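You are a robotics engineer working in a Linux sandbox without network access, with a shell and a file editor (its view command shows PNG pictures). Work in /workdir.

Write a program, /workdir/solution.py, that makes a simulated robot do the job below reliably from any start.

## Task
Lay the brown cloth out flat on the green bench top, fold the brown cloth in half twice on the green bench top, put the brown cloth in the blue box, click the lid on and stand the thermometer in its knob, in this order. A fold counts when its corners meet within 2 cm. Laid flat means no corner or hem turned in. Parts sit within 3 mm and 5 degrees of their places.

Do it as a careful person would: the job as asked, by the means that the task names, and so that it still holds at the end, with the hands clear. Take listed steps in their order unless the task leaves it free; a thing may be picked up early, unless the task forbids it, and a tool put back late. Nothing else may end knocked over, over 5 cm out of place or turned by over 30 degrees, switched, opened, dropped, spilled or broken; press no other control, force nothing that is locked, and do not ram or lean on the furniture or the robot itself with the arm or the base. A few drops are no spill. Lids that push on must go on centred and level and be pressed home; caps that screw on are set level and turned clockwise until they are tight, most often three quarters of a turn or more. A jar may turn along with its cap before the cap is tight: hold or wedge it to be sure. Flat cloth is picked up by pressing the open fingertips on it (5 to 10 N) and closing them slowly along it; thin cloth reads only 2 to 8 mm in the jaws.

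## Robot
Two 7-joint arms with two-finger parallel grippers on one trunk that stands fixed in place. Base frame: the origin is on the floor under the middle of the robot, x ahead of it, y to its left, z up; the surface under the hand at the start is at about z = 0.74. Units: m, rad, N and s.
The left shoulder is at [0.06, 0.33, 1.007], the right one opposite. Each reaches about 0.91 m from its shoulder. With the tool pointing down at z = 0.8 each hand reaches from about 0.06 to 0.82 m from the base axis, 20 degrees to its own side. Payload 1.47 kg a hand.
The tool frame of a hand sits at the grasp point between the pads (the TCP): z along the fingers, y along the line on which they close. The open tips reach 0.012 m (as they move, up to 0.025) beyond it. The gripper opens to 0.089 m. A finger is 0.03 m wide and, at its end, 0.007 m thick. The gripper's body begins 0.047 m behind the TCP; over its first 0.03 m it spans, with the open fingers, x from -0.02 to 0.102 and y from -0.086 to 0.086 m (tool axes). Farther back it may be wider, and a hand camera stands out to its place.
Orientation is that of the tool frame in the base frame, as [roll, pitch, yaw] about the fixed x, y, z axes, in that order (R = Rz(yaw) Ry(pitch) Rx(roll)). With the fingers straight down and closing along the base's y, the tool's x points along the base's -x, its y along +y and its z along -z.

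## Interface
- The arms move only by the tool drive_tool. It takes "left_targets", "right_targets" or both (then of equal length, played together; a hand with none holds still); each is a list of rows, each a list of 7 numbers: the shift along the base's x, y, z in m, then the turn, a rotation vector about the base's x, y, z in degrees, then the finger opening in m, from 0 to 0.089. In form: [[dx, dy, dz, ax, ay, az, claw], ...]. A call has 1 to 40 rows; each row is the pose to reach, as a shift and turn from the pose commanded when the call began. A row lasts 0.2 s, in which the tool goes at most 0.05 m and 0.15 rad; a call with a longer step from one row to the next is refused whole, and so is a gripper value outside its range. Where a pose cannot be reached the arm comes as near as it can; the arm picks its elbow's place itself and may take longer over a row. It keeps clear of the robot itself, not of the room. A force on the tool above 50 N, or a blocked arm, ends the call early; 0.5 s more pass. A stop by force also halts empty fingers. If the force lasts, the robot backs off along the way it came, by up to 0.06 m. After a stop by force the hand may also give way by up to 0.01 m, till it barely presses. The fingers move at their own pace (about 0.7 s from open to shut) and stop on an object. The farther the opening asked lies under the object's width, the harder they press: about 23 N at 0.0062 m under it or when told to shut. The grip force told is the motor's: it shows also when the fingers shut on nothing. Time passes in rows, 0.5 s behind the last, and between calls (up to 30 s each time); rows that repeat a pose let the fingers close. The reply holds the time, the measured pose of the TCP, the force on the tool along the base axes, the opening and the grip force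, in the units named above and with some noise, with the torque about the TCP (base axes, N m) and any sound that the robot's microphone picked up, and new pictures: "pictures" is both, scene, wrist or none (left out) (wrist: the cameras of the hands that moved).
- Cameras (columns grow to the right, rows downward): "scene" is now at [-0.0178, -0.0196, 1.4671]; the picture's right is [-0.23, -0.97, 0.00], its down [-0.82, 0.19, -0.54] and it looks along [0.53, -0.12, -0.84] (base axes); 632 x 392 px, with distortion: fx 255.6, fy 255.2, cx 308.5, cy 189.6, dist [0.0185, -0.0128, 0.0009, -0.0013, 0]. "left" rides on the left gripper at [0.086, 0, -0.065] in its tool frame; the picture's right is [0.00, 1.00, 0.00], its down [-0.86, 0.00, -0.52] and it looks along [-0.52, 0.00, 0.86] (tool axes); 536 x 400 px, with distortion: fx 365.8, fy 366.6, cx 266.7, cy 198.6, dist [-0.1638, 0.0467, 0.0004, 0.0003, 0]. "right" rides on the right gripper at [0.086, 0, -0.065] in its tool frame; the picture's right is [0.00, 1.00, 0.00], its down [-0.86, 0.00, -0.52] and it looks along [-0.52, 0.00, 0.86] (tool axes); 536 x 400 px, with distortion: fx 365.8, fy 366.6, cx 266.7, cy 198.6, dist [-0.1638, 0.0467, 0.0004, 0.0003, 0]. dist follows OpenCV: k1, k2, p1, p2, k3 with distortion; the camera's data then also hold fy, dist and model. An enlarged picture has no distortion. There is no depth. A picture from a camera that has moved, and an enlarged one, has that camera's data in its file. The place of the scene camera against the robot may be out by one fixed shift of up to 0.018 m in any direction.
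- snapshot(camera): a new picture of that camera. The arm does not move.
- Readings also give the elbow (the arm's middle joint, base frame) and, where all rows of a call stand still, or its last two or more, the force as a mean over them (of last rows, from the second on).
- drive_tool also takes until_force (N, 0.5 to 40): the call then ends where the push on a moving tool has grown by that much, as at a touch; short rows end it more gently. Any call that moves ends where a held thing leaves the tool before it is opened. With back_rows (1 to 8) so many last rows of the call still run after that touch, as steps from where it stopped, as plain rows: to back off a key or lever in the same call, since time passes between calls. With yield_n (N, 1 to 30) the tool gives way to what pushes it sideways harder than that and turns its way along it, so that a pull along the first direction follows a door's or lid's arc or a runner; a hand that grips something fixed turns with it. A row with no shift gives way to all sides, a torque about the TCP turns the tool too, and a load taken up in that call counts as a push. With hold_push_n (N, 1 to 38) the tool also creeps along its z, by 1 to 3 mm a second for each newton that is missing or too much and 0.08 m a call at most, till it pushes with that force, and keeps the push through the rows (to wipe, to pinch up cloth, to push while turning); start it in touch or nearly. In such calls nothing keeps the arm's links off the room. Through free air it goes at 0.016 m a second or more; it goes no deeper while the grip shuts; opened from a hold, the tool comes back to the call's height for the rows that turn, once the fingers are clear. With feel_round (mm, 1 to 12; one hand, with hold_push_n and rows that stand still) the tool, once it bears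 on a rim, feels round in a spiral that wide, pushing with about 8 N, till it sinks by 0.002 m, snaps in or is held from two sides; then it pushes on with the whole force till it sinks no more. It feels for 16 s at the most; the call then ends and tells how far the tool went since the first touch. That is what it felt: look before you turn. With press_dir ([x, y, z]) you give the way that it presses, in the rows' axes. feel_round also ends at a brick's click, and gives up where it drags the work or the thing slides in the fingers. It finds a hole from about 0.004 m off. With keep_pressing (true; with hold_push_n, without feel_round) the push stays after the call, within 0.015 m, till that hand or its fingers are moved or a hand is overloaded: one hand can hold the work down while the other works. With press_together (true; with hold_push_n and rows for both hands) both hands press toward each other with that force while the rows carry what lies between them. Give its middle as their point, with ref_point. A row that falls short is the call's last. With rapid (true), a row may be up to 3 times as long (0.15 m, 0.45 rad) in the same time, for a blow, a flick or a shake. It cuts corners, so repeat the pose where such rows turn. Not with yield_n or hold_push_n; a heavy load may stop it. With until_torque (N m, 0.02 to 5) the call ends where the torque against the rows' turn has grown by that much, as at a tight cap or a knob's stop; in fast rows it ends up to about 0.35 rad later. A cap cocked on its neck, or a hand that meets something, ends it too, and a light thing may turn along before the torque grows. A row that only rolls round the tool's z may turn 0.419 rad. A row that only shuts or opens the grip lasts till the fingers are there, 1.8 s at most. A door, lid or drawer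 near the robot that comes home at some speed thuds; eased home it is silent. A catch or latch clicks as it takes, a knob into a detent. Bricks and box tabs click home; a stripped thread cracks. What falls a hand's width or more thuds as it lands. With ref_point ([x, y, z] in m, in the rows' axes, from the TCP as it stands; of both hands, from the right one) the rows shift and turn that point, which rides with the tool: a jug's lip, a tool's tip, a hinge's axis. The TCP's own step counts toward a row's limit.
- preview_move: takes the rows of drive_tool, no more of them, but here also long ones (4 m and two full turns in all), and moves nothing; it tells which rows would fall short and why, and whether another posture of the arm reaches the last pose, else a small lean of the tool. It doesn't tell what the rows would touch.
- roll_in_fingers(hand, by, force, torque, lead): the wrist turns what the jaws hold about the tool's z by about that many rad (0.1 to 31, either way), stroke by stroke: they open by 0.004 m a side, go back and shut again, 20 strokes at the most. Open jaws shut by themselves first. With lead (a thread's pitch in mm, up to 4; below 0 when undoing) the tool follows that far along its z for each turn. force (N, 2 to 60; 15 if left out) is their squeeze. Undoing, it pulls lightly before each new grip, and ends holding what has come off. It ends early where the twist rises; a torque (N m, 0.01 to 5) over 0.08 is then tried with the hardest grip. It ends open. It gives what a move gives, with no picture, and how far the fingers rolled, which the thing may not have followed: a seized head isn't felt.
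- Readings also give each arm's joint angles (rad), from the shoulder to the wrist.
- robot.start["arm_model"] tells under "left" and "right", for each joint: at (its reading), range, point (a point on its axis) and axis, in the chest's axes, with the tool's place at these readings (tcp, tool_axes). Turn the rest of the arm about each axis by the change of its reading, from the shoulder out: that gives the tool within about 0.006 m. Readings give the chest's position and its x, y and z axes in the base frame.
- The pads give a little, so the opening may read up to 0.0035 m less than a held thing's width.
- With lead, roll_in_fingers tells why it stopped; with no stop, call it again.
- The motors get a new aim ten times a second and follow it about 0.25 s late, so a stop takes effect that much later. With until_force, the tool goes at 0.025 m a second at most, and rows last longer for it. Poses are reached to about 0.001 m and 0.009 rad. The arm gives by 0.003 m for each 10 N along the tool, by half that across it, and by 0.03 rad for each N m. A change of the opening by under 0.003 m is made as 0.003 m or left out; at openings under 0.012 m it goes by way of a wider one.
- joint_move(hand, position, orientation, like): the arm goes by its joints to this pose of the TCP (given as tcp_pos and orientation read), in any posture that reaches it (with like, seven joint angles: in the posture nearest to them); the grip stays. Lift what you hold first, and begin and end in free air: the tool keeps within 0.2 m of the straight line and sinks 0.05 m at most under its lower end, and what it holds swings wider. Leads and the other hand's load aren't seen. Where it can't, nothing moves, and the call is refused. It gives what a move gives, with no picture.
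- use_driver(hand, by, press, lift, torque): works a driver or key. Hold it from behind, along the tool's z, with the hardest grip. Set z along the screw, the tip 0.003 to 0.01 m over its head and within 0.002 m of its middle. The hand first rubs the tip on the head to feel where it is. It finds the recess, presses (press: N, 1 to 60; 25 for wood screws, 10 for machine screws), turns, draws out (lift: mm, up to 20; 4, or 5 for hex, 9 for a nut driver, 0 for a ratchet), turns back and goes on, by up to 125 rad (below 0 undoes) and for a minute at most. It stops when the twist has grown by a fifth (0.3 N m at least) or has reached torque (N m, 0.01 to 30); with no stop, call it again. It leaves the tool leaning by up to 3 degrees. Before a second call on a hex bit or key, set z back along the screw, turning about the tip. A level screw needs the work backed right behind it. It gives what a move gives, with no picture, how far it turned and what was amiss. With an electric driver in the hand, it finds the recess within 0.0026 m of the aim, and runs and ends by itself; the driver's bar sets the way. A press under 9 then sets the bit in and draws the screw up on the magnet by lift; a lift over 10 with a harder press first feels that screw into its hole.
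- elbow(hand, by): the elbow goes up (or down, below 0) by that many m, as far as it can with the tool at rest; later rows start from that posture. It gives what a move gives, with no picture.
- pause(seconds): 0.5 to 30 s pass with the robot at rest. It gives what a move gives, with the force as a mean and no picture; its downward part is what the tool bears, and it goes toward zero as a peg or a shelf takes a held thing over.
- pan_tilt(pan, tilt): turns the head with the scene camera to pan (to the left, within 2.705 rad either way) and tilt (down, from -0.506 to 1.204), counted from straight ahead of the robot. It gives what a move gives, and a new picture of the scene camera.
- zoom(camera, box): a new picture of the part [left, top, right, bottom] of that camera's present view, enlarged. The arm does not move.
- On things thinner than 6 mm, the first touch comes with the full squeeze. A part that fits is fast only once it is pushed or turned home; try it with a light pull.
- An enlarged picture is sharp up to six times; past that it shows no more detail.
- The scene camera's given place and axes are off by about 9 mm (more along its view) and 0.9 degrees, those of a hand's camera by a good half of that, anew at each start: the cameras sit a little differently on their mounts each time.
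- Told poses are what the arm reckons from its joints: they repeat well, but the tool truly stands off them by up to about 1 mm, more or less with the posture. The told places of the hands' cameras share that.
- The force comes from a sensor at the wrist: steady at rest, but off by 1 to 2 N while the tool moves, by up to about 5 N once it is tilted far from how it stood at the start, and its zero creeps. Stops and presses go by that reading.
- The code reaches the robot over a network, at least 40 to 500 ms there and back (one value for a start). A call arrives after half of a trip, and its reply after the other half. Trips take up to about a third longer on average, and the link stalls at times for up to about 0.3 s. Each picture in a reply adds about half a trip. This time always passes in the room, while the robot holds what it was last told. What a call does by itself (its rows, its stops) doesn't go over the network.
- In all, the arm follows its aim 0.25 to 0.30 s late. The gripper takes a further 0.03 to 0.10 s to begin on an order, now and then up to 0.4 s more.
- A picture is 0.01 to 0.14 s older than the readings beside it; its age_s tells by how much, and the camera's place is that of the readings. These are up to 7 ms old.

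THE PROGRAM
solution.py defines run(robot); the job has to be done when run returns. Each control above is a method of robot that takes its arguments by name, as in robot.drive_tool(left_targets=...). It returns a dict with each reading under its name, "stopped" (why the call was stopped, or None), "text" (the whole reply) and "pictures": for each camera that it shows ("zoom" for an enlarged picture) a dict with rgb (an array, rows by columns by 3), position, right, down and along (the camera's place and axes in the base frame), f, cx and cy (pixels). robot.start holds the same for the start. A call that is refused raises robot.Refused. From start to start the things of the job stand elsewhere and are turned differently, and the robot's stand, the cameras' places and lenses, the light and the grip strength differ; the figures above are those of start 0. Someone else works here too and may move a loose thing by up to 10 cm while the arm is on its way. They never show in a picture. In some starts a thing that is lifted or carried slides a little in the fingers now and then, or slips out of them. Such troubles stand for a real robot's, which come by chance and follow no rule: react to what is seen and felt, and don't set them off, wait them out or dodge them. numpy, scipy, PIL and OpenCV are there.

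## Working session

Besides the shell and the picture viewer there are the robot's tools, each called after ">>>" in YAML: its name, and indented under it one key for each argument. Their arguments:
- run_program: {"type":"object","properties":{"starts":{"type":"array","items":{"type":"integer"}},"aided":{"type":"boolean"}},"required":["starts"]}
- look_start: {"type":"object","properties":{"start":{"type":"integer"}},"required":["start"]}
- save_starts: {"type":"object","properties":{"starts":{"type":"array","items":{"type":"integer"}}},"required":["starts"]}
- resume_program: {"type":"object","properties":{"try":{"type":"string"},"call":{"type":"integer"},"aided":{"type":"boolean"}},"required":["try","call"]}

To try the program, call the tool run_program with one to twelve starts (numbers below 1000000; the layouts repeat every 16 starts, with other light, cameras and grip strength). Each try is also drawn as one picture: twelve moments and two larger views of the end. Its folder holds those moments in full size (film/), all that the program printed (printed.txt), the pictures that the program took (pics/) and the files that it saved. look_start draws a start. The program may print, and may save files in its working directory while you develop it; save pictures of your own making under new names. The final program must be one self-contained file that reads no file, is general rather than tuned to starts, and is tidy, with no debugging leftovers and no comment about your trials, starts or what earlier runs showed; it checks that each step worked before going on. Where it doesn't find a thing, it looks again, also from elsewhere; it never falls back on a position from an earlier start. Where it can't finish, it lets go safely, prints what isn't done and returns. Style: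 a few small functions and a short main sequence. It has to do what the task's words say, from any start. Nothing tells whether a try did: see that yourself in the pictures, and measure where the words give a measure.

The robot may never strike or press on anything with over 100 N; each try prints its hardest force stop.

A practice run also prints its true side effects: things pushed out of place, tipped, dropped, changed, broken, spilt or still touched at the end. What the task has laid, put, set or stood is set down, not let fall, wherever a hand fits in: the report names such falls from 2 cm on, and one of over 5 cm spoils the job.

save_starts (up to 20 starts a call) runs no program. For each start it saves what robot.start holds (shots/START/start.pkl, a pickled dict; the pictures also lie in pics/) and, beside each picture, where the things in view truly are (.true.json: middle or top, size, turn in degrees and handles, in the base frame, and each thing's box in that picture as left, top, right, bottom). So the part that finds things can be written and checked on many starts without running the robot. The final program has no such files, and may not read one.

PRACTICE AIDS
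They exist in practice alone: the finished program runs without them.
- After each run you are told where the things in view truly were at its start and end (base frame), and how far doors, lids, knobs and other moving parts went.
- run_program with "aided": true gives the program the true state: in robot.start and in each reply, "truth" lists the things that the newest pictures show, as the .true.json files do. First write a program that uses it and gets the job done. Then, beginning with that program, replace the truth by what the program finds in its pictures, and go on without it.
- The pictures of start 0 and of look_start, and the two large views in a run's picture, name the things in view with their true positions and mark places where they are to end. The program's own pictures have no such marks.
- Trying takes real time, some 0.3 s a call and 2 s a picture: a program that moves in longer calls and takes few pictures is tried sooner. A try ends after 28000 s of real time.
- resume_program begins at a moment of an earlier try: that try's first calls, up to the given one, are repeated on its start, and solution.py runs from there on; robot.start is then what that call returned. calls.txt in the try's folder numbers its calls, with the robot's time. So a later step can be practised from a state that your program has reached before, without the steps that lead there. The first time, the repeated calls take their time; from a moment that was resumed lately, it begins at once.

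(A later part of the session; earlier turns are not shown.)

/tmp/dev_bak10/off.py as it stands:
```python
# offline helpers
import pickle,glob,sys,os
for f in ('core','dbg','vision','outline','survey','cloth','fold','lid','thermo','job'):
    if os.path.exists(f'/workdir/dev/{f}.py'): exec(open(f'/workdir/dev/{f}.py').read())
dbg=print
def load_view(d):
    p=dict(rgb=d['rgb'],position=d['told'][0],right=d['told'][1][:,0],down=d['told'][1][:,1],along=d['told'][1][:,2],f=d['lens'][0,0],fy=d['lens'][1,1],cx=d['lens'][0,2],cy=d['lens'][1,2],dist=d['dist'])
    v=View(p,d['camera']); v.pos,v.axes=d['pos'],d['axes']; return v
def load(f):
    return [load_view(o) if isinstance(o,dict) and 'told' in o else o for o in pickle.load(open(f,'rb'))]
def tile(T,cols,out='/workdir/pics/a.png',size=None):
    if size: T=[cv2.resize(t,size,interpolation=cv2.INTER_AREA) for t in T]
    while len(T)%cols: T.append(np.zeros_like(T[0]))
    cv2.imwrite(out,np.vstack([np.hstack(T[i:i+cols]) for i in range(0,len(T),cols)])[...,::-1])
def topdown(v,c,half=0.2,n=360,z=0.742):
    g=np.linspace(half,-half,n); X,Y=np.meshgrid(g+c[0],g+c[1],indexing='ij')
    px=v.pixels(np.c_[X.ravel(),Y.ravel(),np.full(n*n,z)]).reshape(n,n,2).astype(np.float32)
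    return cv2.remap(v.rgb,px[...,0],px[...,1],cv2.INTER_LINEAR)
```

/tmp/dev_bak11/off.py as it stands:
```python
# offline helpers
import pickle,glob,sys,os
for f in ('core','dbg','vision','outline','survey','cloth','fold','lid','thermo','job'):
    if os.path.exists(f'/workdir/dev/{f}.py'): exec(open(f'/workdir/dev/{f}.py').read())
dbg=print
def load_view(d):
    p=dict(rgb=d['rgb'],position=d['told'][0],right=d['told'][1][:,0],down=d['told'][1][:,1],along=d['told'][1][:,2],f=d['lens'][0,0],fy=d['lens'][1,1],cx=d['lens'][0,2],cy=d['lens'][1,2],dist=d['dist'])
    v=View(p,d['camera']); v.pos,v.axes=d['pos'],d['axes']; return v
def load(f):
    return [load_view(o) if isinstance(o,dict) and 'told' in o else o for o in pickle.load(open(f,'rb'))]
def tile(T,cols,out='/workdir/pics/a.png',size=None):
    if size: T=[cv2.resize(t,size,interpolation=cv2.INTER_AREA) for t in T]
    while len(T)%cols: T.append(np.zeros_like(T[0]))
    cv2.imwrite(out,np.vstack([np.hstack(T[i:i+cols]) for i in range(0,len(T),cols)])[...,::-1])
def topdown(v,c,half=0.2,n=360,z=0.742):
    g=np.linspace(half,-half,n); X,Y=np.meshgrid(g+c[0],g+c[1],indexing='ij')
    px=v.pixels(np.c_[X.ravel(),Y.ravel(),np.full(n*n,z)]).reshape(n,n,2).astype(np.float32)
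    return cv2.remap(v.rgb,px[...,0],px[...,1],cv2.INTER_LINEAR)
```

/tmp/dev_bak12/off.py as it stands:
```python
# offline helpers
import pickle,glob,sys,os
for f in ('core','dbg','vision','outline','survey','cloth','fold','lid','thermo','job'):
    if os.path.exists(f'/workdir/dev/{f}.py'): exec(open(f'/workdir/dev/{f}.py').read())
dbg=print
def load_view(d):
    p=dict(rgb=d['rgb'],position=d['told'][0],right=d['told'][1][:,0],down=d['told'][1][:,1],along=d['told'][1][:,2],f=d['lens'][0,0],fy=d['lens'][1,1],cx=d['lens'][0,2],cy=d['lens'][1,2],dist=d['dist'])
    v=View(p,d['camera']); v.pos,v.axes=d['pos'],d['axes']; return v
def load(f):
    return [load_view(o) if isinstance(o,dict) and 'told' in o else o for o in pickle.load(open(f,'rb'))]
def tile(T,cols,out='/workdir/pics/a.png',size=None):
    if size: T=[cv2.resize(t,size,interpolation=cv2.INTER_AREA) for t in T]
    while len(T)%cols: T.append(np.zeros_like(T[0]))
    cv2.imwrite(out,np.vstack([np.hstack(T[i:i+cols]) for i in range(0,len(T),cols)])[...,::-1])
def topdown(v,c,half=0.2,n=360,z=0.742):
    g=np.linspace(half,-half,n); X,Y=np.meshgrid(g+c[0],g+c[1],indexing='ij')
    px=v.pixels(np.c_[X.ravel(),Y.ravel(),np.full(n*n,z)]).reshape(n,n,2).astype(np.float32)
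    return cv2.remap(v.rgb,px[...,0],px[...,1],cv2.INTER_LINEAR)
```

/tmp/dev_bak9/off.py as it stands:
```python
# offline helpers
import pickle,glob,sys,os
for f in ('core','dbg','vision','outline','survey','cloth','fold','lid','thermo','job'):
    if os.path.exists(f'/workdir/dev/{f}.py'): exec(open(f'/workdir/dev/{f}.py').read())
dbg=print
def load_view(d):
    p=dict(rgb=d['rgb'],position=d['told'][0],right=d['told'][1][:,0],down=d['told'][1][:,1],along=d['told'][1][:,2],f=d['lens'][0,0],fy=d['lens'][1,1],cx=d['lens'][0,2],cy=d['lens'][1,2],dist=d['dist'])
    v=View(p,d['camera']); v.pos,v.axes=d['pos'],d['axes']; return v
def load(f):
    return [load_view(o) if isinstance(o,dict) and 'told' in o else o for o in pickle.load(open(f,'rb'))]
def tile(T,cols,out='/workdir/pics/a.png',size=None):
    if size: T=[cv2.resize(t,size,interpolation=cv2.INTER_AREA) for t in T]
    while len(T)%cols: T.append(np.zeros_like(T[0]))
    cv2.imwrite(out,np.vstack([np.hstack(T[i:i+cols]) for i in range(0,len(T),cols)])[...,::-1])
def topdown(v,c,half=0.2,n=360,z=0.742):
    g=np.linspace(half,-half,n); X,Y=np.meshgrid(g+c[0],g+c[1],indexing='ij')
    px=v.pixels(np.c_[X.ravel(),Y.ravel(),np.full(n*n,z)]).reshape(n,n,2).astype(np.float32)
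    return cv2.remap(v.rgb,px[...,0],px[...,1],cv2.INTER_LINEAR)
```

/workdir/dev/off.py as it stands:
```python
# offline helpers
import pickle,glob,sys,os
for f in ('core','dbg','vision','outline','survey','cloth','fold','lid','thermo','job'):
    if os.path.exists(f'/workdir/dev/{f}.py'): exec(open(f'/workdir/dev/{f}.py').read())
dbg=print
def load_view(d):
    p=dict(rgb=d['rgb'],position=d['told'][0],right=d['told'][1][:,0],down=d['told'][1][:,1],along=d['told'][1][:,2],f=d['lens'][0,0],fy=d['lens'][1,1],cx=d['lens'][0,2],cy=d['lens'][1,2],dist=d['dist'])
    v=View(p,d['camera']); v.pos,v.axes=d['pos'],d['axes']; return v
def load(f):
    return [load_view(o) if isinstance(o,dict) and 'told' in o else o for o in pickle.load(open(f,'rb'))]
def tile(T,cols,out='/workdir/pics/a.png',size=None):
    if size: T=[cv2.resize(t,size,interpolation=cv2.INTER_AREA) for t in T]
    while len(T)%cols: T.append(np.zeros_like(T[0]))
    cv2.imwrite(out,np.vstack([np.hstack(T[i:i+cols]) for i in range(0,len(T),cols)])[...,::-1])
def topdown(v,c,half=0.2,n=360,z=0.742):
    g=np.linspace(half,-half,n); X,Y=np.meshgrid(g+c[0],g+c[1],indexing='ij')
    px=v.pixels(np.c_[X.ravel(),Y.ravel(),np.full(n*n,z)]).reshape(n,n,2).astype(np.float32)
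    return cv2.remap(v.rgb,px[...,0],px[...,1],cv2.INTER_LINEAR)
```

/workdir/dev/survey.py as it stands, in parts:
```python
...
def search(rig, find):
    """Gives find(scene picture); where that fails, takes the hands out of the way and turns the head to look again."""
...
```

```bash
cd /workdir; cat > /tmp/sum.py <<'E'
import re,glob,sys,numpy as np
for d in sorted(glob.glob(f'/workdir/runs/{sys.argv[1]}_*')):
    o=[]
    for l in open(d+'/log.txt'):
        m=re.search(r'SEEN sides \[(.*?)\].*blunt ([\d.]+) dent ([\d.]+) bulge (-?[\d.]+) area ([\d.]+)',l)
        if m: o.append('%d'%round(100*float(m[5])))
        if 'TAKE' in l:
            t=re.findall(r'\), ([\d.]+), (-?\d+)\)',l)
            if len(t)==2: o.append('<%d%s%s>'%((int(t[0][1])+int(t[1][1]))/2,'c'*((t[0][0]=='0.036')+(t[1][0]=='0.036')),'' if 'True' in l.split('}')[-1] else 'T'))
        if l.startswith('STAGE') and l.split()[1]!='-1': o.append('[F%d]'%(int(l.split()[1])+1))
        if 'FAILED' in l: o.append('!'+l[7:30].strip()+'!')
        if 'STAGGER' in l: o.append('st%.0f'%(1000*float(l.split()[1])))
        if 'CURL' in l: o.append('curl'+re.search(r'\] ([\d.]+)',l)[1])
    print(d[-7:],' '.join(o))
E
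python3 /tmp/sum.py 055; python3 folds.py 055 | cut -c1-130
```

```text
start32 36 <-29cT> 58 <-58c> 92 <88cc> 101 [F1] 52 [F2] 27 <-3cc> 22 !the cloth does not come! 22 !the cloth does not come!
start33 40 <-7cT> 79 <-5cc> 92 <93cc> 92 <-88cc> 86 <-90cc> 96 <-87cc> 90 <85cc> 87 <92c> 91 !the cloth does not come! 91 !the cloth does not come!
start34 38 <22cT> 89 <-92cc> 93 <-93cc> 89 <-93cc> 94 <-88cc> 92 <-92cc> 93 <-91cc> 83 !the cloth does not come! 83 !the cloth does not come!
start35 30 <12cT> 70 <91cc> 92 <95cc> 99 <88cc> 97 <-91cc> 86 <-94cc> 98 <-87cc> 93 !the cloth does not come! 93 !the cloth does not come!
start37 32 <14cT> 86 <-95cc> 96 <90cc> 91 <85cc> 86 <90cc> 100 curl0.0152 <85c> 90 <88c> 94 <-93cc> 95 !the cloth does not come! 95 !the cloth does not come!
start38 34 <11ccT> !a move was cut short: s! 49 <-74> 48 <48T> 49 28 <59T> 38 <-44cc> 55 !the cloth does not come! 55 !the cloth does not come!
start40 34 <19cT> !a move was cut short: s! 37 <39> !the right hand fell sho! 33 <43c> !the right hand fell sho! 45 <46> 66 <98cc> !the right hand fell sho! !the cloth is not where! !the cloth is not where!
start41 33 <-18cT> 63 <16cc> 86 <-91cc> 94 <-89cc> 98 <90cc> 95 <-92c> 92 <-89cc> 99 curl0.0126 [F1] 52 [F2] 28 st13 [F3] !a ply stays on the benc! 28 st11 !the cloth does not come! 28 st11 !the cloth does not come!
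start43 35 <11ccT> 76 <16cc> 91 <85cc> 90 <90cc> 101 [F1] 53 [F2] 27 st27 <-5cc> 28 !the cloth does not come! 28 !the cloth does not come!
start44 34 <4cT> 69 <96c> 96 <-85c> 68 <-90c> 88 <89cc> 100 curl0.016 <87cc> 97 <-90cc> 85 <84c> 81 !the cloth does not come! 81 !the cloth does not come!
start46 38 <39cT> 63 <-86c> 84 <78cc> 89 <85cc> 102 [F1] 52 [F2] 27 st45 <0cc> 30 !the cloth does not come! 30 !the cloth does not come!
start47 28 <11> 61 <-43cT> 83 <-101cc> 100 [F1] 52 [F2] 27 st18 [F3] 22 [F-1] 31 !the cloth does not come! 31 !the cloth does not come!
055_32  fold1 2.5/2.5 2.5/2.5>None  top-bottom (near,far): out   7   4 along   2   4  z   0   3   0   3  3D   8   7
055_32  fold2 5.5/2.7 5.3/2.7>None  x   4 -12   4   4 | y   2   2  -6   2 | z  13   8   2   0  3D 19 2D 18 {diag=0.03
055_41  fold1 2.4/3.2 2.4/2.4>None  top-bottom (near,far): out  23   6 along -17  -2  z   0   3   1   1  3D  29   7
055_41  fold2 10.8/10.0 10.8/10.0>None  x  -2  -8  -6  16 | y  -5 -11  -0  17 | z  15   9   3   0  3D 37 2D 36 {diag=0.03
055_41  miss  6.0 4.8 FAILED>None  x -12 -16  12  16 | y  -8 -10   1  18 | z  18   2   0   0  3D 43 2D 43 
055_43  fold1 6.3/2.4 2.4/2.4>None  top-bottom (near,far): out   8   2 along   5   4  z   0   6   0   3  3D  11   6
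055_43  fold2 6.9/3.3 6.9/2.7>None  x  11  -3  -4  -5 | y   1   1  -6   3 | z  11  12   4   0  3D 20 2D 17 {
055_46  fold1 2.4/3.3 2.4/2.9>None  top-bottom (near,far): out  -5   7 along   4   2  z   0  20   0   8  3D  21  11
055_46  fold2 9.9/8.4 9.7/7.9>None  x  24 -10  -8  -7 | y   1   0  -3   2 | z   8  11  10   0  3D 34 2D 34 {
055_47  fold1 3.6/4.7 2.3/2.3>None  top-bottom (near,far): out   3  10 along   2  -0  z   2  15   4   5  3D  13  10
055_47  fold2 11.2/9.9 11.2/9.6>None  x   3  -5   0   2 | y   7  -2  -6   0 | z  15   8   5   0  3D 17 2D 13 {diag=0.03
055_47  box   5.2>None  x   1   1   3  -4 | y  -0  -0   1  -0 | z  26  12  11   0  3D 26 2D 7 
```

```bash
cd /workdir; grep -B3 -A3 "FAILED the right\|FAILED a move" runs/055_start40/log.txt | grep -v "STATE\|PREVIEW" | cut -c1-420; echo; grep -B2 -A1 "FAILED a move" runs/055_start38/log.txt | cut -c1-400;  grep  "stops so far" runs/055_start47/log.txt | head -1 | cut -c1-400; grep "SEEN" runs/055_start47/log.txt runs/055_start32/log.txt | cut -c1-150; cat /tmp/seq.py; ROWS=1 python3 /tmp/seq.py 9 180 055_start33:1-9 055_start34:1-8 055_start35:1-8 055_start37:1-9 055_start47:1-8 055_start32:1-7
```

```text
[59] tauten<lay_out<spread_once  t=98.0 | l [0.3626, 0.1264, 0.884] y75 l[-5, -9] F[-0.4, -0.9, -0.3] w0.0083 | r [0.289, -0.0016, 0.8843] y10 l[5, 9] F[0.7, 0.9, 0.2] w0.0026 stopped in row 4 (left hand): FORCE
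half 0.06750622548590363
[60] go<through<lift  t=103.5 | l [0.7195, 0.1577, 1.0782] y139 l[16, -15] F[0.1, 0.0, -0.5] w0.0 | r [0.7124, 0.0047, 1.0741] y-15 l[28, 26] F[0.1, -0.1, -0.1] w0.0026 stopped in row 24 (left hand): the held thing left the tool; the commanded pose is now the measured one
FAILED a move was cut short: stopped in row 24 (left hand): the held thing left the tool; the commanded pose is now the measured one
[61] trail_out<put_cloth_down<pack_cloth  t=105.1 | l [0.7194, 0.1573, 1.0787] y139 l[16, -15] F[0.2, -0.3, -0.3] w0.0301
[62] park<trail_out<put_cloth_down  t=108.2 | l [0.3498, 0.4403, 1.0989] y90 l[0, 0] F[0.3, -0.1, -0.3] w0.089 q[0.4, -0.7, -0.5, 2.2, -0.3, 1.6, -1.6]
[63] go<through<trail_out  t=115.9 | r [0.3086, 0.2331, 0.7809] y-15 l[0, 0] F[0.3, -0.3, 0.5] w0.0026
--
[86] go<through<lay_out  t=175.4 | l [0.1617, 0.1368, 0.8635] y180 l[0, -20] F[0.1, -2.2, -0.7] w0.0026 | r [0.1617, 0.0274, 0.8482] y-0 l[0, 20] F[-0.1, 1.8, 0.4] w0.0045 left hand SHORT: row 1 (row 1: joint 2, 4 at its end (1 is at the shoulder); short by 0.012 m and 0.0 rad)
[87] go<through<lay_out  t=176.4 | l [0.1621, 0.1361, 0.8609] y180 l[0, -20] F[0.4, -1.9, -0.7] w0.0026 | r [0.1617, 0.0269, 0.8436] y-0 l[0, 20] F[0.0, 2.1, 0.8] w0.0045 left hand SHORT: row 1 (row 1: joint 2, 4 at its end (1 is at the shoulder); short by 0.011 m and 0.0 rad)
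[88] go<through<lay_out  t=177.6 | l [0.1629, 0.136, 0.8581] y180 l[0, -20] F[0.1, -1.7, -1.0] w0.0026 | r [0.1615, 0.0277, 0.8361] y-0 l[0, 20] F[-0.4, 2.0, 0.6] w0.0045 left hand SHORT: row 1 (row 1: joint 2, 4 at its end (1 is at the shoulder); short by 0.022 m and 0.017 rad)
FAILED the right hand fell short of its aim
[89] trail_out<put_cloth_down<pack_cloth  t=179.2 | r [0.1613, 0.027, 0.8362] y-0 l[0, 20] F[0.2, -0.1, 0.0] w0.0294
[90] park<trail_out<put_cloth_down  t=183.2 | r [0.3495, -0.44, 1.0994] y-90 l[0, 0] F[0.1, 0.0, -0.1] w0.089 q[0.7, -0.8, -0.7, 2.1, -0.5, 1.7, -1.4]
[91] go<through<trail_out  t=192.0 | l [0.3695, -0.0049, 0.8592] y180 l[1, 0] F[-0.1, -0.1, -0.4] w0.0026
--
[112] go<through<lay_out  t=237.8 | l [0.164, 0.219, 0.8166] y180 l[-1, 1] F[-0.1, -0.3, -0.2] w0.0019 | r [0.1609, -0.0571, 0.7909] y-40 l[0, 0] F[0.3, -0.1, -0.3] w0.0026 left hand SHORT: row 1 (row 1: joint 2, 4 at its end (1 is at the shoulder); short by 0.012 m and 0.017 rad)
[113] go<through<lay_out  t=238.9 | l [0.1637, 0.2189, 0.8145] y180 l[-1, 1] F[-0.2, 0.0, -0.3] w0.0019 | r [0.1614, -0.0553, 0.7915] y-40 l[0, 0] F[0.0, -0.2, -0.4] w0.0026 left hand SHORT: row 1 (row 1: joint 2, 4 at its end (1 is at the shoulder); short by 0.012 m and 0.017 rad)
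[114] go<through<lay_out  t=240.0 | l [0.165, 0.2179, 0.8125] y180 l[-1, 1] F[-0.2, -0.1, -0.3] w0.0019 | r [0.1618, -0.057, 0.7896] y-40 l[0, 0] F[0.4, -0.1, -0.1] w0.0026 left hand SHORT: row 1 (row 1: joint 2, 4 at its end (1 is at the shoulder); short by 0.023 m and 0.017 rad)
FAILED the right hand fell short of its aim
[115] trail_out<put_cloth_down<pack_cloth  t=241.5 | r [0.1619, -0.057, 0.7896] y-40 l[0, 0] F[0.4, -0.4, 0.0] w0.0304
[116] park<trail_out<put_cloth_down  t=245.0 | r [0.3498, -0.4402, 1.1001] y-90 l[0, 0] F[0.5, -0.1, 0.0] w0.089 q[0.8, -0.8, -0.7, 2.1, -0.5, 1.7, -1.4]
[117] go<through<trail_out  t=253.9 | l [0.4012, 0.0274, 0.8976] y180 l[2, 0] F[-0.1, 0.1, -0.3] w0.0019
--
[156] tauten<lay_out<spread_once  t=341.1 | l [0.1569, 0.2069, 1.0806] y221 l[0, 0] F[0.1, -0.1, -0.4] w0.0096 | r [0.165, -0.0424, 1.0802] y-44 l[0, 0] F[0.3, -0.5, -0.1] w0.0026
half 0.1227598568554954
[157] go<through<lay_out  t=345.0 | l [0.1578, 0.2045, 0.809] y221 l[0, 0] F[0.2, 0.0, -0.3] w0.0096 | r [0.164, -0.0401, 0.7894] y-44 l[0, 0] F[0.2, -0.4, -0.2] w0.0026 left hand SHORT: row 12 (row 12: joint 2, 4 at its end (1 is at the shoulder); short by 0.019 m and 0.0 rad)
FAILED the right hand fell short of its aim
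[158] let_go<put_cloth_down<pack_cloth  t=346.3 | l [0.1595, 0.2035, 0.8009] y221 l[0, 1] F[-0.1, -0.1, -0.4] w0.0096 | r [0.1641, -0.0401, 0.7795] y-44 l[0, 0] F[0.1, -0.5, 0.3] w0.0026 left hand SHORT: row 2 (row 2: joint 2, 4 at its end (1 is at the shoulder); short by 0.01 m and 0.0 rad)
[159] let_go<put_cloth_down<pack_cloth  t=347.3 | l [0.1592, 0.2039, 0.7987] y221 l[0, 1] F[-0.3, 0.1, -0.3] w0.0096 | r [0.164, -0.0399, 0.7776] y-44 l[0, 0] F[0.2, -0.4, 0.5] w0.0026 left hand SHORT: row 1 (row 1: joint 2, 4 at its end (1 is at the shoulder); short by 0.007 m and 0.0 rad)
[160] let_go<put_cloth_down<pack_cloth  t=348.7 | l [0.1607, 0.2015, 0.792] y221 l[0, 1] F[0.0, -0.2, -0.2] w0.0096 | r [0.1643, -0.0396, 0.775] y-44 l[0, 0] F[0.7, -0.4, 0.8] w0.0026 left hand SHORT: row 2 (row 2: joint 2, 4 at its end (1 is at the shoulder); short by 0.009 m and 0.017 rad)

half 0.09277793756934037
[61] go<through<lift  t=113.5 | l [0.6061, 0.1749, 1.0266] y94 l[0, 0] F[-0.1, 0.0, -0.2] w0.0 | r [0.5744, -0.008, 1.0258] y-81 l[0, 0] F[0.5, -0.3, -0.2] w0.0024 stopped in row 11 (left hand): the held thing left the tool; the commanded pose is now the measured one
FAILED a move was cut short: stopped in row 11 (left hand): the held thing left the tool; the commanded pose is now the measured one
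[62] trail_out<put_cloth_down<pack_cloth  t=115.3 | l [0.606, 0.175, 1.0263] y94 l[0, 0] F[-0.2, 0.0, -0.2] w0.0301
[149] press<pinch<scoop_up  t=359.6 | r [0.3103, -0.0316, 0.7614] y-89 l[0, -1] F[-14.6, 0.8, 4.7] w0.0255 stops so far: 1, the hardest at 50 N stopped in row 11 (right hand): the force on the tool passed its limit at 50 N (the readings are from after the stop); the commanded pose is now the measured one
runs/055_start47/log.txt:   SEEN sides [0.1631 0.1567 0.1968 0.1776] blunt 0.0212 dent 0.0344 bulge 0.0200 area 0.278 boxed 0.00
runs/055_start47/log.txt:   SEEN sides [0.2589 0.2728 0.3471 0.238 ] blunt 0.1105 dent 0.0715 bulge 0.0185 area 0.611 boxed 0.00
runs/055_start47/log.txt:   SEEN sides [0.3149 0.3015 0.3294 0.2555] blunt 0.0414 dent 0.0366 bulge 0.0113 area 0.831 boxed 0.00
runs/055_start47/log.txt:   SEEN sides [0.3219 0.3208 0.3173 0.3175] blunt 0.0070 dent 0.0021 bulge 0.0115 area 0.999 boxed 0.00
runs/055_start47/log.txt:   SEEN sides [0.3299 0.1616 0.3284 0.1607] blunt 0.0078 dent 0.0011 bulge 0.0084 area 0.519 boxed 0.00
runs/055_start47/log.txt:   SEEN sides [0.1676 0.1631 0.1646 0.1654] blunt 0.0041 dent 0.0009 bulge 0.0013 area 0.266 boxed 0.00
runs/055_start47/log.txt:   SEEN sides [0.1231 0.1546 0.1806 0.1623] blunt 0.0245 dent 0.0039 bulge 0.0253 area 0.218 boxed 1.00
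runs/055_start47/log.txt:   SEEN sides [0.2817 0.1816 0.16   0.1412] blunt 0.0189 dent 0.0134 bulge 0.0122 area 0.307 boxed 0.00
runs/055_start47/log.txt:   SEEN sides [0.2824 0.1826 0.159  0.1411] blunt 0.0185 dent 0.0133 bulge 0.0121 area 0.307 boxed 0.00
runs/055_start32/log.txt:   SEEN sides [0.2122 0.1441 0.2279 0.1829] blunt 0.0141 dent 0.0142 bulge 0.0238 area 0.355 boxed 0.00
runs/055_start32/log.txt:   SEEN sides [0.2131 0.2321 0.2966 0.2781] blunt 0.0330 dent 0.0379 bulge 0.0163 area 0.577 boxed 0.00
runs/055_start32/log.txt:   SEEN sides [0.3328 0.2681 0.3188 0.3245] blunt 0.0162 dent 0.0189 bulge 0.0082 area 0.919 boxed 0.00
runs/055_start32/log.txt:   SEEN sides [0.3218 0.3216 0.3235 0.319 ] blunt 0.0097 dent 0.0064 bulge 0.0063 area 1.009 boxed 0.00
runs/055_start32/log.txt:   SEEN sides [0.3293 0.1626 0.3285 0.1621] blunt 0.0049 dent 0.0014 bulge 0.0051 area 0.522 boxed 0.00
runs/055_start32/log.txt:   SEEN sides [0.1828 0.1634 0.1615 0.1646] blunt 0.0091 dent 0.0003 bulge 0.0020 area 0.274 boxed 0.00
runs/055_start32/log.txt:   SEEN sides [0.157  0.1392 0.148  0.1565] blunt 0.0265 dent 0.0173 bulge 0.0254 area 0.222 boxed 0.00
runs/055_start32/log.txt:   SEEN sides [0.1563 0.1395 0.1495 0.1566] blunt 0.0266 dent 0.0174 bulge 0.0255 area 0.222 boxed 0.00
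# seq.py COLS PX run:from-to ... : states with the pinches really taken (from the log) and true corners
exec(open('/workdir/dev/off.py').read())
import ast
T=[]; n=int(sys.argv[2]); C=int(sys.argv[1])
for a in sys.argv[3:]:
    r,rg=(a.split(':')+['1-99'])[:2]; lo,hi=map(int,rg.split('-'))
    L=open(f'runs/{r}/log.txt').read().split('SEEN')[1:]
    for k,(f,part) in enumerate(zip(sorted(glob.glob(f'runs/{r}/*_cloth.pkl')),L),1):
        if not lo<=k<=hi: continue
        v,line,tr=load(f)
        c=(line.max(0)+line.min(0))/2; half=0.19
        im=topdown(v,c,half,n); im=np.clip((im.astype(float)-25)*1.4,0,255).astype(np.uint8)
        px=lambda q:(int((half-(q[1]-c[1]))/2/half*n),int((half-(q[0]-c[0]))/2/half*n))
        if tr and 'own_corners' in tr and len(tr['own_corners'])==4 and min(np.linalg.norm(line-np.mean(tr['own_corners'],0)[:2],axis=1))<0.3:
            for j,Pt in enumerate(tr['own_corners']):
                p=px(v.on_plane(v.pixels([Pt]),0.742)[0])
                cv2.circle(im,p,2,(255,0,0),-1); cv2.putText(im,'z%d'%((Pt[2]-0.741)*1000),(min(max(p[0]-10,0),n-25),p[1]+(14 if p[1]<n/2 else -6)),0,0.38,(255,255,255),1)
        for l in part.split('\n'):
            if re.match(r'\[\d+\] go<pinch',l):
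                for h,x,y,yaw,w in re.findall(r'\| (l|r) \[([-\d.]+), ([-\d.]+), [-\d.]+\] y(-?\d+) .*? w([\d.]+)',l):
                    p=np.array([float(x),float(y)]); d=direction(float(yaw)+90); e=across(d)
                    for s in(-1,1): cv2.line(im,px(p+s*d*float(w)/2-0.012*e),px(p+s*d*float(w)/2+0.012*e),(0,255,255) if h=='l' else (255,0,255),1)
            if 'STROKE' in l:
                q=[np.array([float(x) for x in g.split()]) for g in re.findall(r'\[([-\d. ]+)\]',l)]
                m=re.search(r'pull ([\d.]+)',l)
                if m: cv2.circle(im,px(q[0]),5,(0,0,255),2); cv2.arrowedLine(im,px(q[2]),px(q[2]+unit(q[2]-q[0])*float(m[1])),(0,0,255),1); cv2.putText(im,m[1],(n//2-15,n//2),0,0.4,(0,0,255),1)
                else: cv2.arrowedLine(im,px(q[0]),px(q[1]),(0,90,0),2); cv2.circle(im,px(q[2]),4,(0,90,0),2)
        st=re.search(r'STAGE (\S+)',part)
        cv2.putText(im,'%s #%d s%s %s'%(r.replace('_start','_'),k,st and st.group(1),'FAIL' if 'FAILED' in part.split('DONE')[0] else ''),(3,12),0,0.4,(255,255,0),1); T.append(im)
    if os.environ.get('ROWS'):
        while len(T)%C: T.append(np.zeros_like(T[0]))
tile(T,C)
```

View /workdir/pics/a.png

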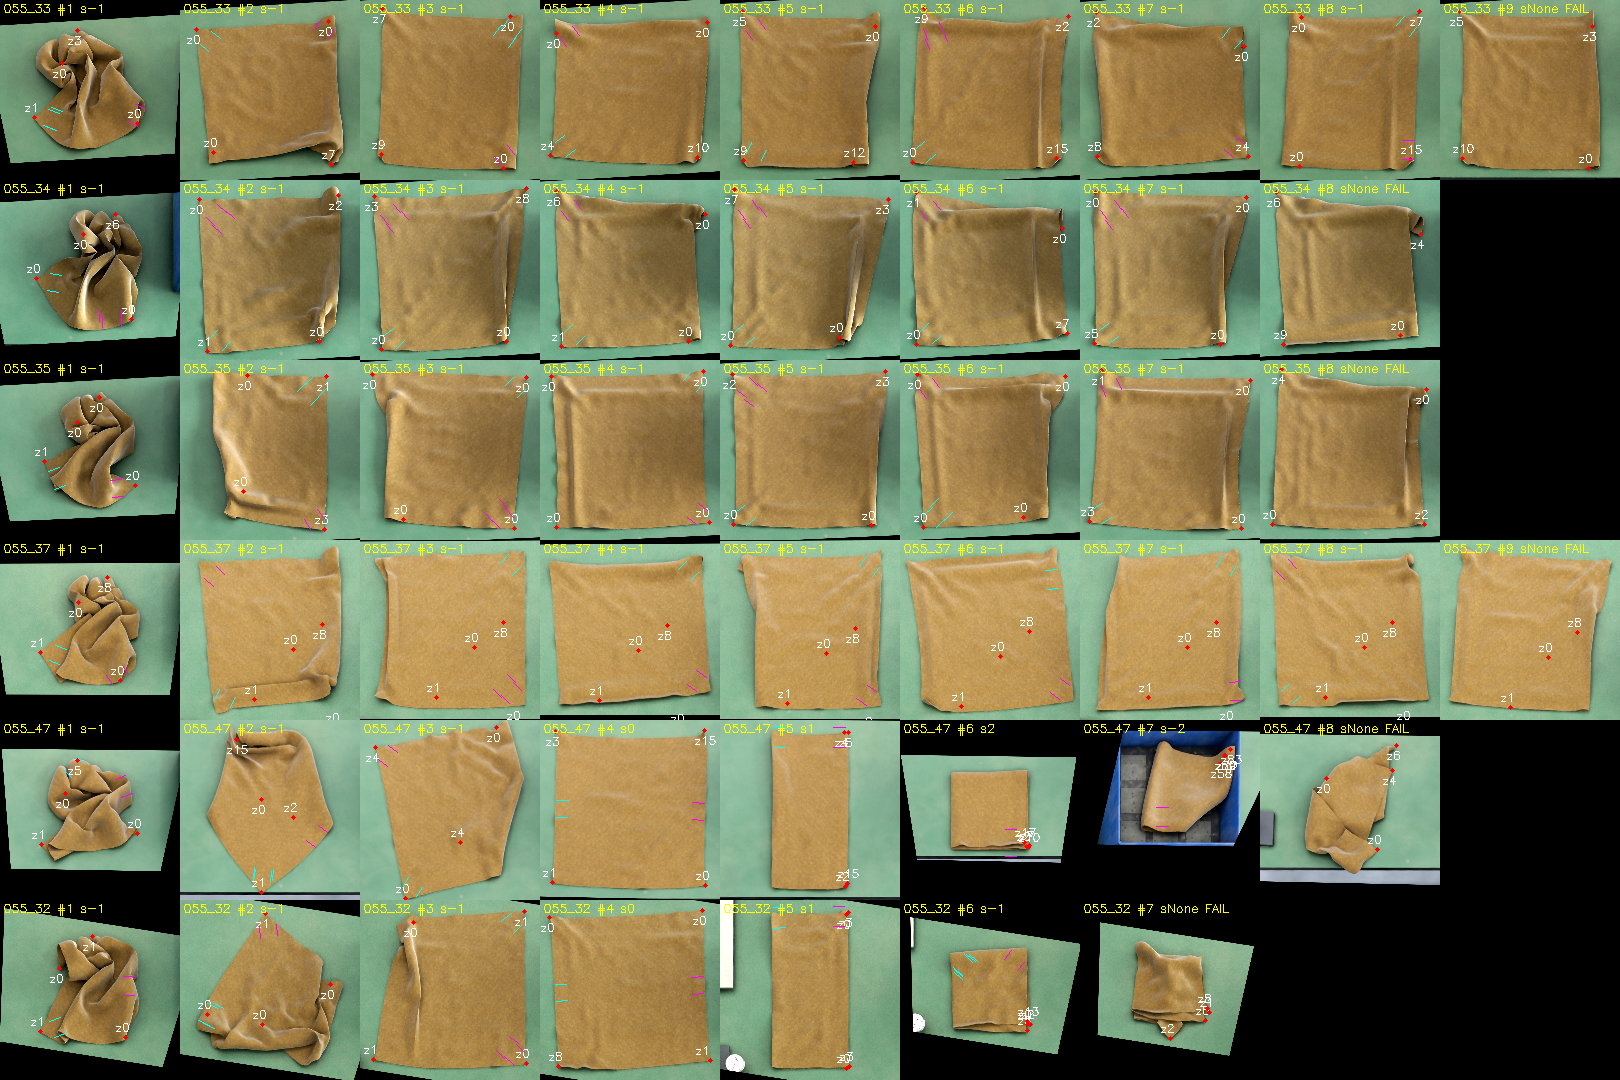

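```bash
cd /workdir; sed -i "s/for l in open(d+'\/log.txt'):/for l in open(d+'\/log.txt').read().split('\\\\n')[:3000]:/" /tmp/sum.py; python3 /tmp/sum.py 054 | cut -c1-420; for s in 47 40 43 34; do grep -m1 STATE runs/055_start$s/log.txt | cut -c1-200; done; grep -B6 -A12 "stops so far" runs/055_start47/log.txt | head -24 | cut -c1-200; for s in 32 35 41 44 47 33 34 37 43 46; do echo $s $(grep -c "TAKE" runs/055_start$s/log.txt) $(grep -c "go<pinch<spread" runs/055_start$s/log.txt); done
```

```text
start17 39 <-7cT> 85 <-93cc> 87 <-90cc> 82 <1c> 68 <79cc> 61 <-7T> 70 <-5c> 64 <-91cc> 86 <88cc> 82 <92c> 97 <-88cc> 100 curl0.0126 <4cc> 101 curl0.0113 <-90cc> 89 <-90c> 90 <-90cc> 90 <-90cc> 98 <-90cc> 84 !the cloth does not come!
start18 38 <21cT> 79 <0cc> 79 <91cc> 91 <89cc> 96 <-5cc> 88 <-92cc> 92 <-83cc> 86 <-92cc> 90 <-87cc> 90 <-93cc> 90 <-88cc> 97 <-86cc> 92 <-91cc> 85 <-89cc> 87 <-88cc> 92 <-89cc> 86 <-89cc> 90 !the cloth does not come!
start19 30 <13ccT> 55 <24> 68 <90c> 73 <-86cc> 82 <-85cc> 97 <-93cc> 93 <89cc> 82 <94c> 98 <89c> 85 <92cc> 99 <90cc> 98 curl0.0135 <1cc> 92 <91c> 98 <89cc> 94 <91cc> 99 <90cc> 87 <-91c> 89 <94c> 83 !the cloth does not come!
start20 35 <11cT> 87 <-96cc> 101 [F1] 53 <87c> 58 <-72ccT> 99 <-2cc> 101 <90cc> 100 [F1] 52 [F2] 26 st13 [F3] 26
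start21 32 <14cT> 86 <-93cc> 102 curl0.0068 [F1] 51 [F2] 27 st21 [F3] 24 [F-1] 38 <99cc> 39 <30cT> 89 <97cc> 99 <-93cc> 98 <-89cc> 100 [F1] 52 [F2] !a ply stays on the benc! 52 [F2]
start22 34 <11ccT> 95 <85cc> 100 <93cc> 101 [F1] 55 <91cc> 65 <69ccT> 100 <3cc> 101 <-90cc> 95 <87cc> 99 curl0.0192 <92cc> 100 curl0.0113 <90cc> 91 <90cc> 92 <87cc> 87 <91cc> 85 <-90cc> 97 <-85cc> 60 <-46cT> !the cloth has been move! 57 32 !the cloth does not come!
start23 35 <8ccT> 64 <-83cc> !a move was cut short: s! 38 <71> 50 <11cT> 48 42 <68c> 88 <-87cc> 101 <-90cc> 92 <-89cc> 94 <-90cc> 93 <-90cc> 94 <-89cc> 90 <-90cc> 95 <-90cc> 85 <-87cc> 96 <95cc> 100 !the cloth does not come!
start25 33 <-17cT> 63 <17ccT> 63 <-40cc> 68 <89cc> 80 <93cc> 99 [F1] 54 <92cc> 101 [F1] 54 <89cc> 60 <68ccT> 100 [F1] 52 [F2] 26 st21 [F3] !a ply stays on the benc! 26 st14 [F3] 27
start26 35 <15cT> 68 <-95cc> 91 <-100cc> 100 curl0.0114 <-90cc> 99 <92cc> 100 [F1] 52 [F2] 28 <-3c> 31 40 <-29cc> 51 <86cc> 100 [F1] 54 <-88cc> 53 !the right hand fell sho! 33 !the cloth does not come!
start27 35 <11ccT> 83 <8cc> 90 <-94cc> 100 curl0.0085 [F1] 55 <91cc> 60 <-66T> 88 <0cc> 100 <-1cc> 102 <-1cc> 101 curl0.0076 curl0.0102 <87cc> 91 <-86cc> 80 <94cc> 83 <-95c> 76 <91c> 75 <-92c> 66 48 !the cloth does not come!
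start28 34 <4cT> 66 <16c> 77 <91c> 87 <-95c> !the right hand fell sho! 39 <50c> 52 <-47cT> 52 41 <19c> 56 <-66c> 74 <-90cc> 90 <-91cc> 96 <88cc> 88 <92cc> 94 <-89cc> 97 <-89cc> 95 <-87cc> 96 <-89cc> 83 !the cloth does not come!
start29 34 <39cT> 81 <-11cc> 93 <-91cc> 101 curl0.009 <-90cc> 88 <-88cc> 98 <95cc> 101 curl0.0058 [F1] 53 [F2] !a ply stays on the benc! 52 [F2] 27 <-16cc> 29 44 <-47cT> 72 <-78cc> 98 <-93cc> 100 curl0.0059 [F1] 52 !the cloth does not come!
STATE {'world': {'bench': [[0.29470008611679077, 0.5494499206542969], [0.29682832956314087, -0.6523160934448242], [1.003997564315796, -0.6510636806488037], [1.0018694400787354, 0.5507023334503174]], '
STATE {'world': {'bench': [[0.19600066542625427, 0.6457424163818359], [0.20318302512168884, -0.5522249937057495], [0.9070566892623901, -0.5480049848556519], [0.8998743295669556, 0.6499624252319336]], 
STATE {'world': {'bench': [[0.346254825592041, 0.5986108183860779], [0.35053253173828125, -0.5993381142616272], [1.052034616470337, -0.5968331694602966], [1.0477569103240967, 0.6011157631874084]], 'li
STATE {'world': {'bench': [[0.34355711936950684, 0.6462728977203369], [0.34890246391296387, -0.5519319772720337], [1.0537077188491821, -0.5487877130508423], [1.048362374305725, 0.6494171619415283]], '
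[145] go<hover<scoop_up  t=351.3 | r [0.3248, -0.0333, 0.807] y-90 l[4, 0] F[0.0, 0.5, 0.1] w0.0567
[146] look<hover<scoop_up snapshot t=351.3 taken
   stray 0
   TRUE cloth hover  0.27 0.758 d [8, 16, 13, 7, 16, 10]
[147] go<pinch<scoop_up  t=353.8 | r [0.3257, -0.034, 0.7719] y-90 l[4, 0] F[0.2, 0.3, 0.0] w0.0567
[148] press<pinch<scoop_up  t=356.1 | r [0.3272, -0.0325, 0.7606] y-90 l[5, 0] F[-0.2, -1.6, 12.6] w0.0593
[149] press<pinch<scoop_up  t=359.6 | r [0.3103, -0.0316, 0.7614] y-89 l[0, -1] F[-14.6, 0.8, 4.7] w0.0255 stops so far: 1, the hardest at 50 N stopped in row 11 (right hand): the force on the tool pa
[150] pinch<scoop_up<box_cloth  t=361.1 | r [0.317, -0.0318, 0.7825] y-90 l[1, -1] F[0.3, 0.5, -0.1] w0.0052 stops so far: 1, the hardest at 50 N
[151] go<scoop_up<box_cloth  t=363.1 | r [0.3375, -0.0321, 0.7975] y-90 l[1, -1] F[0.0, 0.4, -0.2] w0.0052 stops so far: 1, the hardest at 50 N
   TRUE cloth held  0.21 0.811 d [8, 27, 22, 11, 31, 13]
   LEFT right 0.03
[152] go<through<lift  t=368.1 | r [0.5619, -0.1767, 0.9394] y-0 l[0, 0] F[-0.1, 0.4, -0.2] w0.0047 stops so far: 1, the hardest at 50 N
   TRUE cloth hung  0.09 0.953 d [8, 28, 23, 11, 32, 13]
[153] go<through<box_cloth  t=372.2 | r [0.5615, -0.4244, 0.836] y0 l[0, 0] F[0.0, 0.7, 0.5] w0.0047 stops so far: 1, the hardest at 50 N
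   TRUE cloth laid  0.19 0.849 d [9, 27, 22, 12, 31, 13]
[154] go<slip_off<unbend  t=373.9 | r [0.5613, -0.4247, 0.8351] y0 l[0, 0] F[0.0, 0.1, 0.4] w0.0179 stops so far: 1, the hardest at 50 N
[155] slip_off<unbend<box_cloth  t=376.3 | r [0.5612, -0.4513, 0.8865] y0 l[0, 0] F[0.0, 0.1, 0.0] w0.0179 stops so far: 1, the hardest at 50 N
[156] go<brush<unbend  t=378.4 | r [0.562, -0.3932, 0.8477] y-0 l[0, -3] F[0.2, 0.5, 0.5] w0.012 stops so far: 1, the hardest at 50 N
[157] go<brush<unbend  t=379.7 | r [0.561, -0.3936, 0.8331] y-0 l[0, -3] F[0.0, 0.4, 0.3] w0.012 stops so far: 1, the hardest at 50 N
[158] press<brush<unbend  t=384.7 | r [0.5611, -0.4231, 0.8214] y0 l[0, -3] F[-0.3, 1.7, 2.5] w0.0733 stops so far: 1, the hardest at 50 N
[159] go<brush<unbend  t=386.2 | r [0.561, -0.4237, 0.8712] y0 l[0, -3] F[-0.1, 0.1, -0.1] w0.0733 stops so far: 1, the hardest at 50 N
[160] park<pack_cloth<persist  t=390.0 | l [0.3501, 0.4399, 1.0995] y90 l[0, 0] F[-0.2, 0.6, 0.6] w0.0863 q[0.6, -0.7, -0.6, 2.2, -0.4, 1.6, -1.5] | r [0.3499, -0.4391, 1.0999] y-90 l[0, 0] F[0.3, 0.0
[161] reset_posture<park<pack_cloth joint_move t=393.3 | r [0.3502, -0.44, 1.0995] y-90 l[0, 0] F[0.1, 0.0, -0.1] w0.0879 q[0.6, -0.7, -0.6, 2.1, -0.4, 1.6, -1.5] stops so far: 1, the hardest at 50 N
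[162] look<search<see_cloth snapshot t=393.3 taken
32 4 10
35 7 12
41 7 10
44 8 12
47 3 6
33 8 11
34 7 13
37 8 10
43 5 11
46 5 9
```

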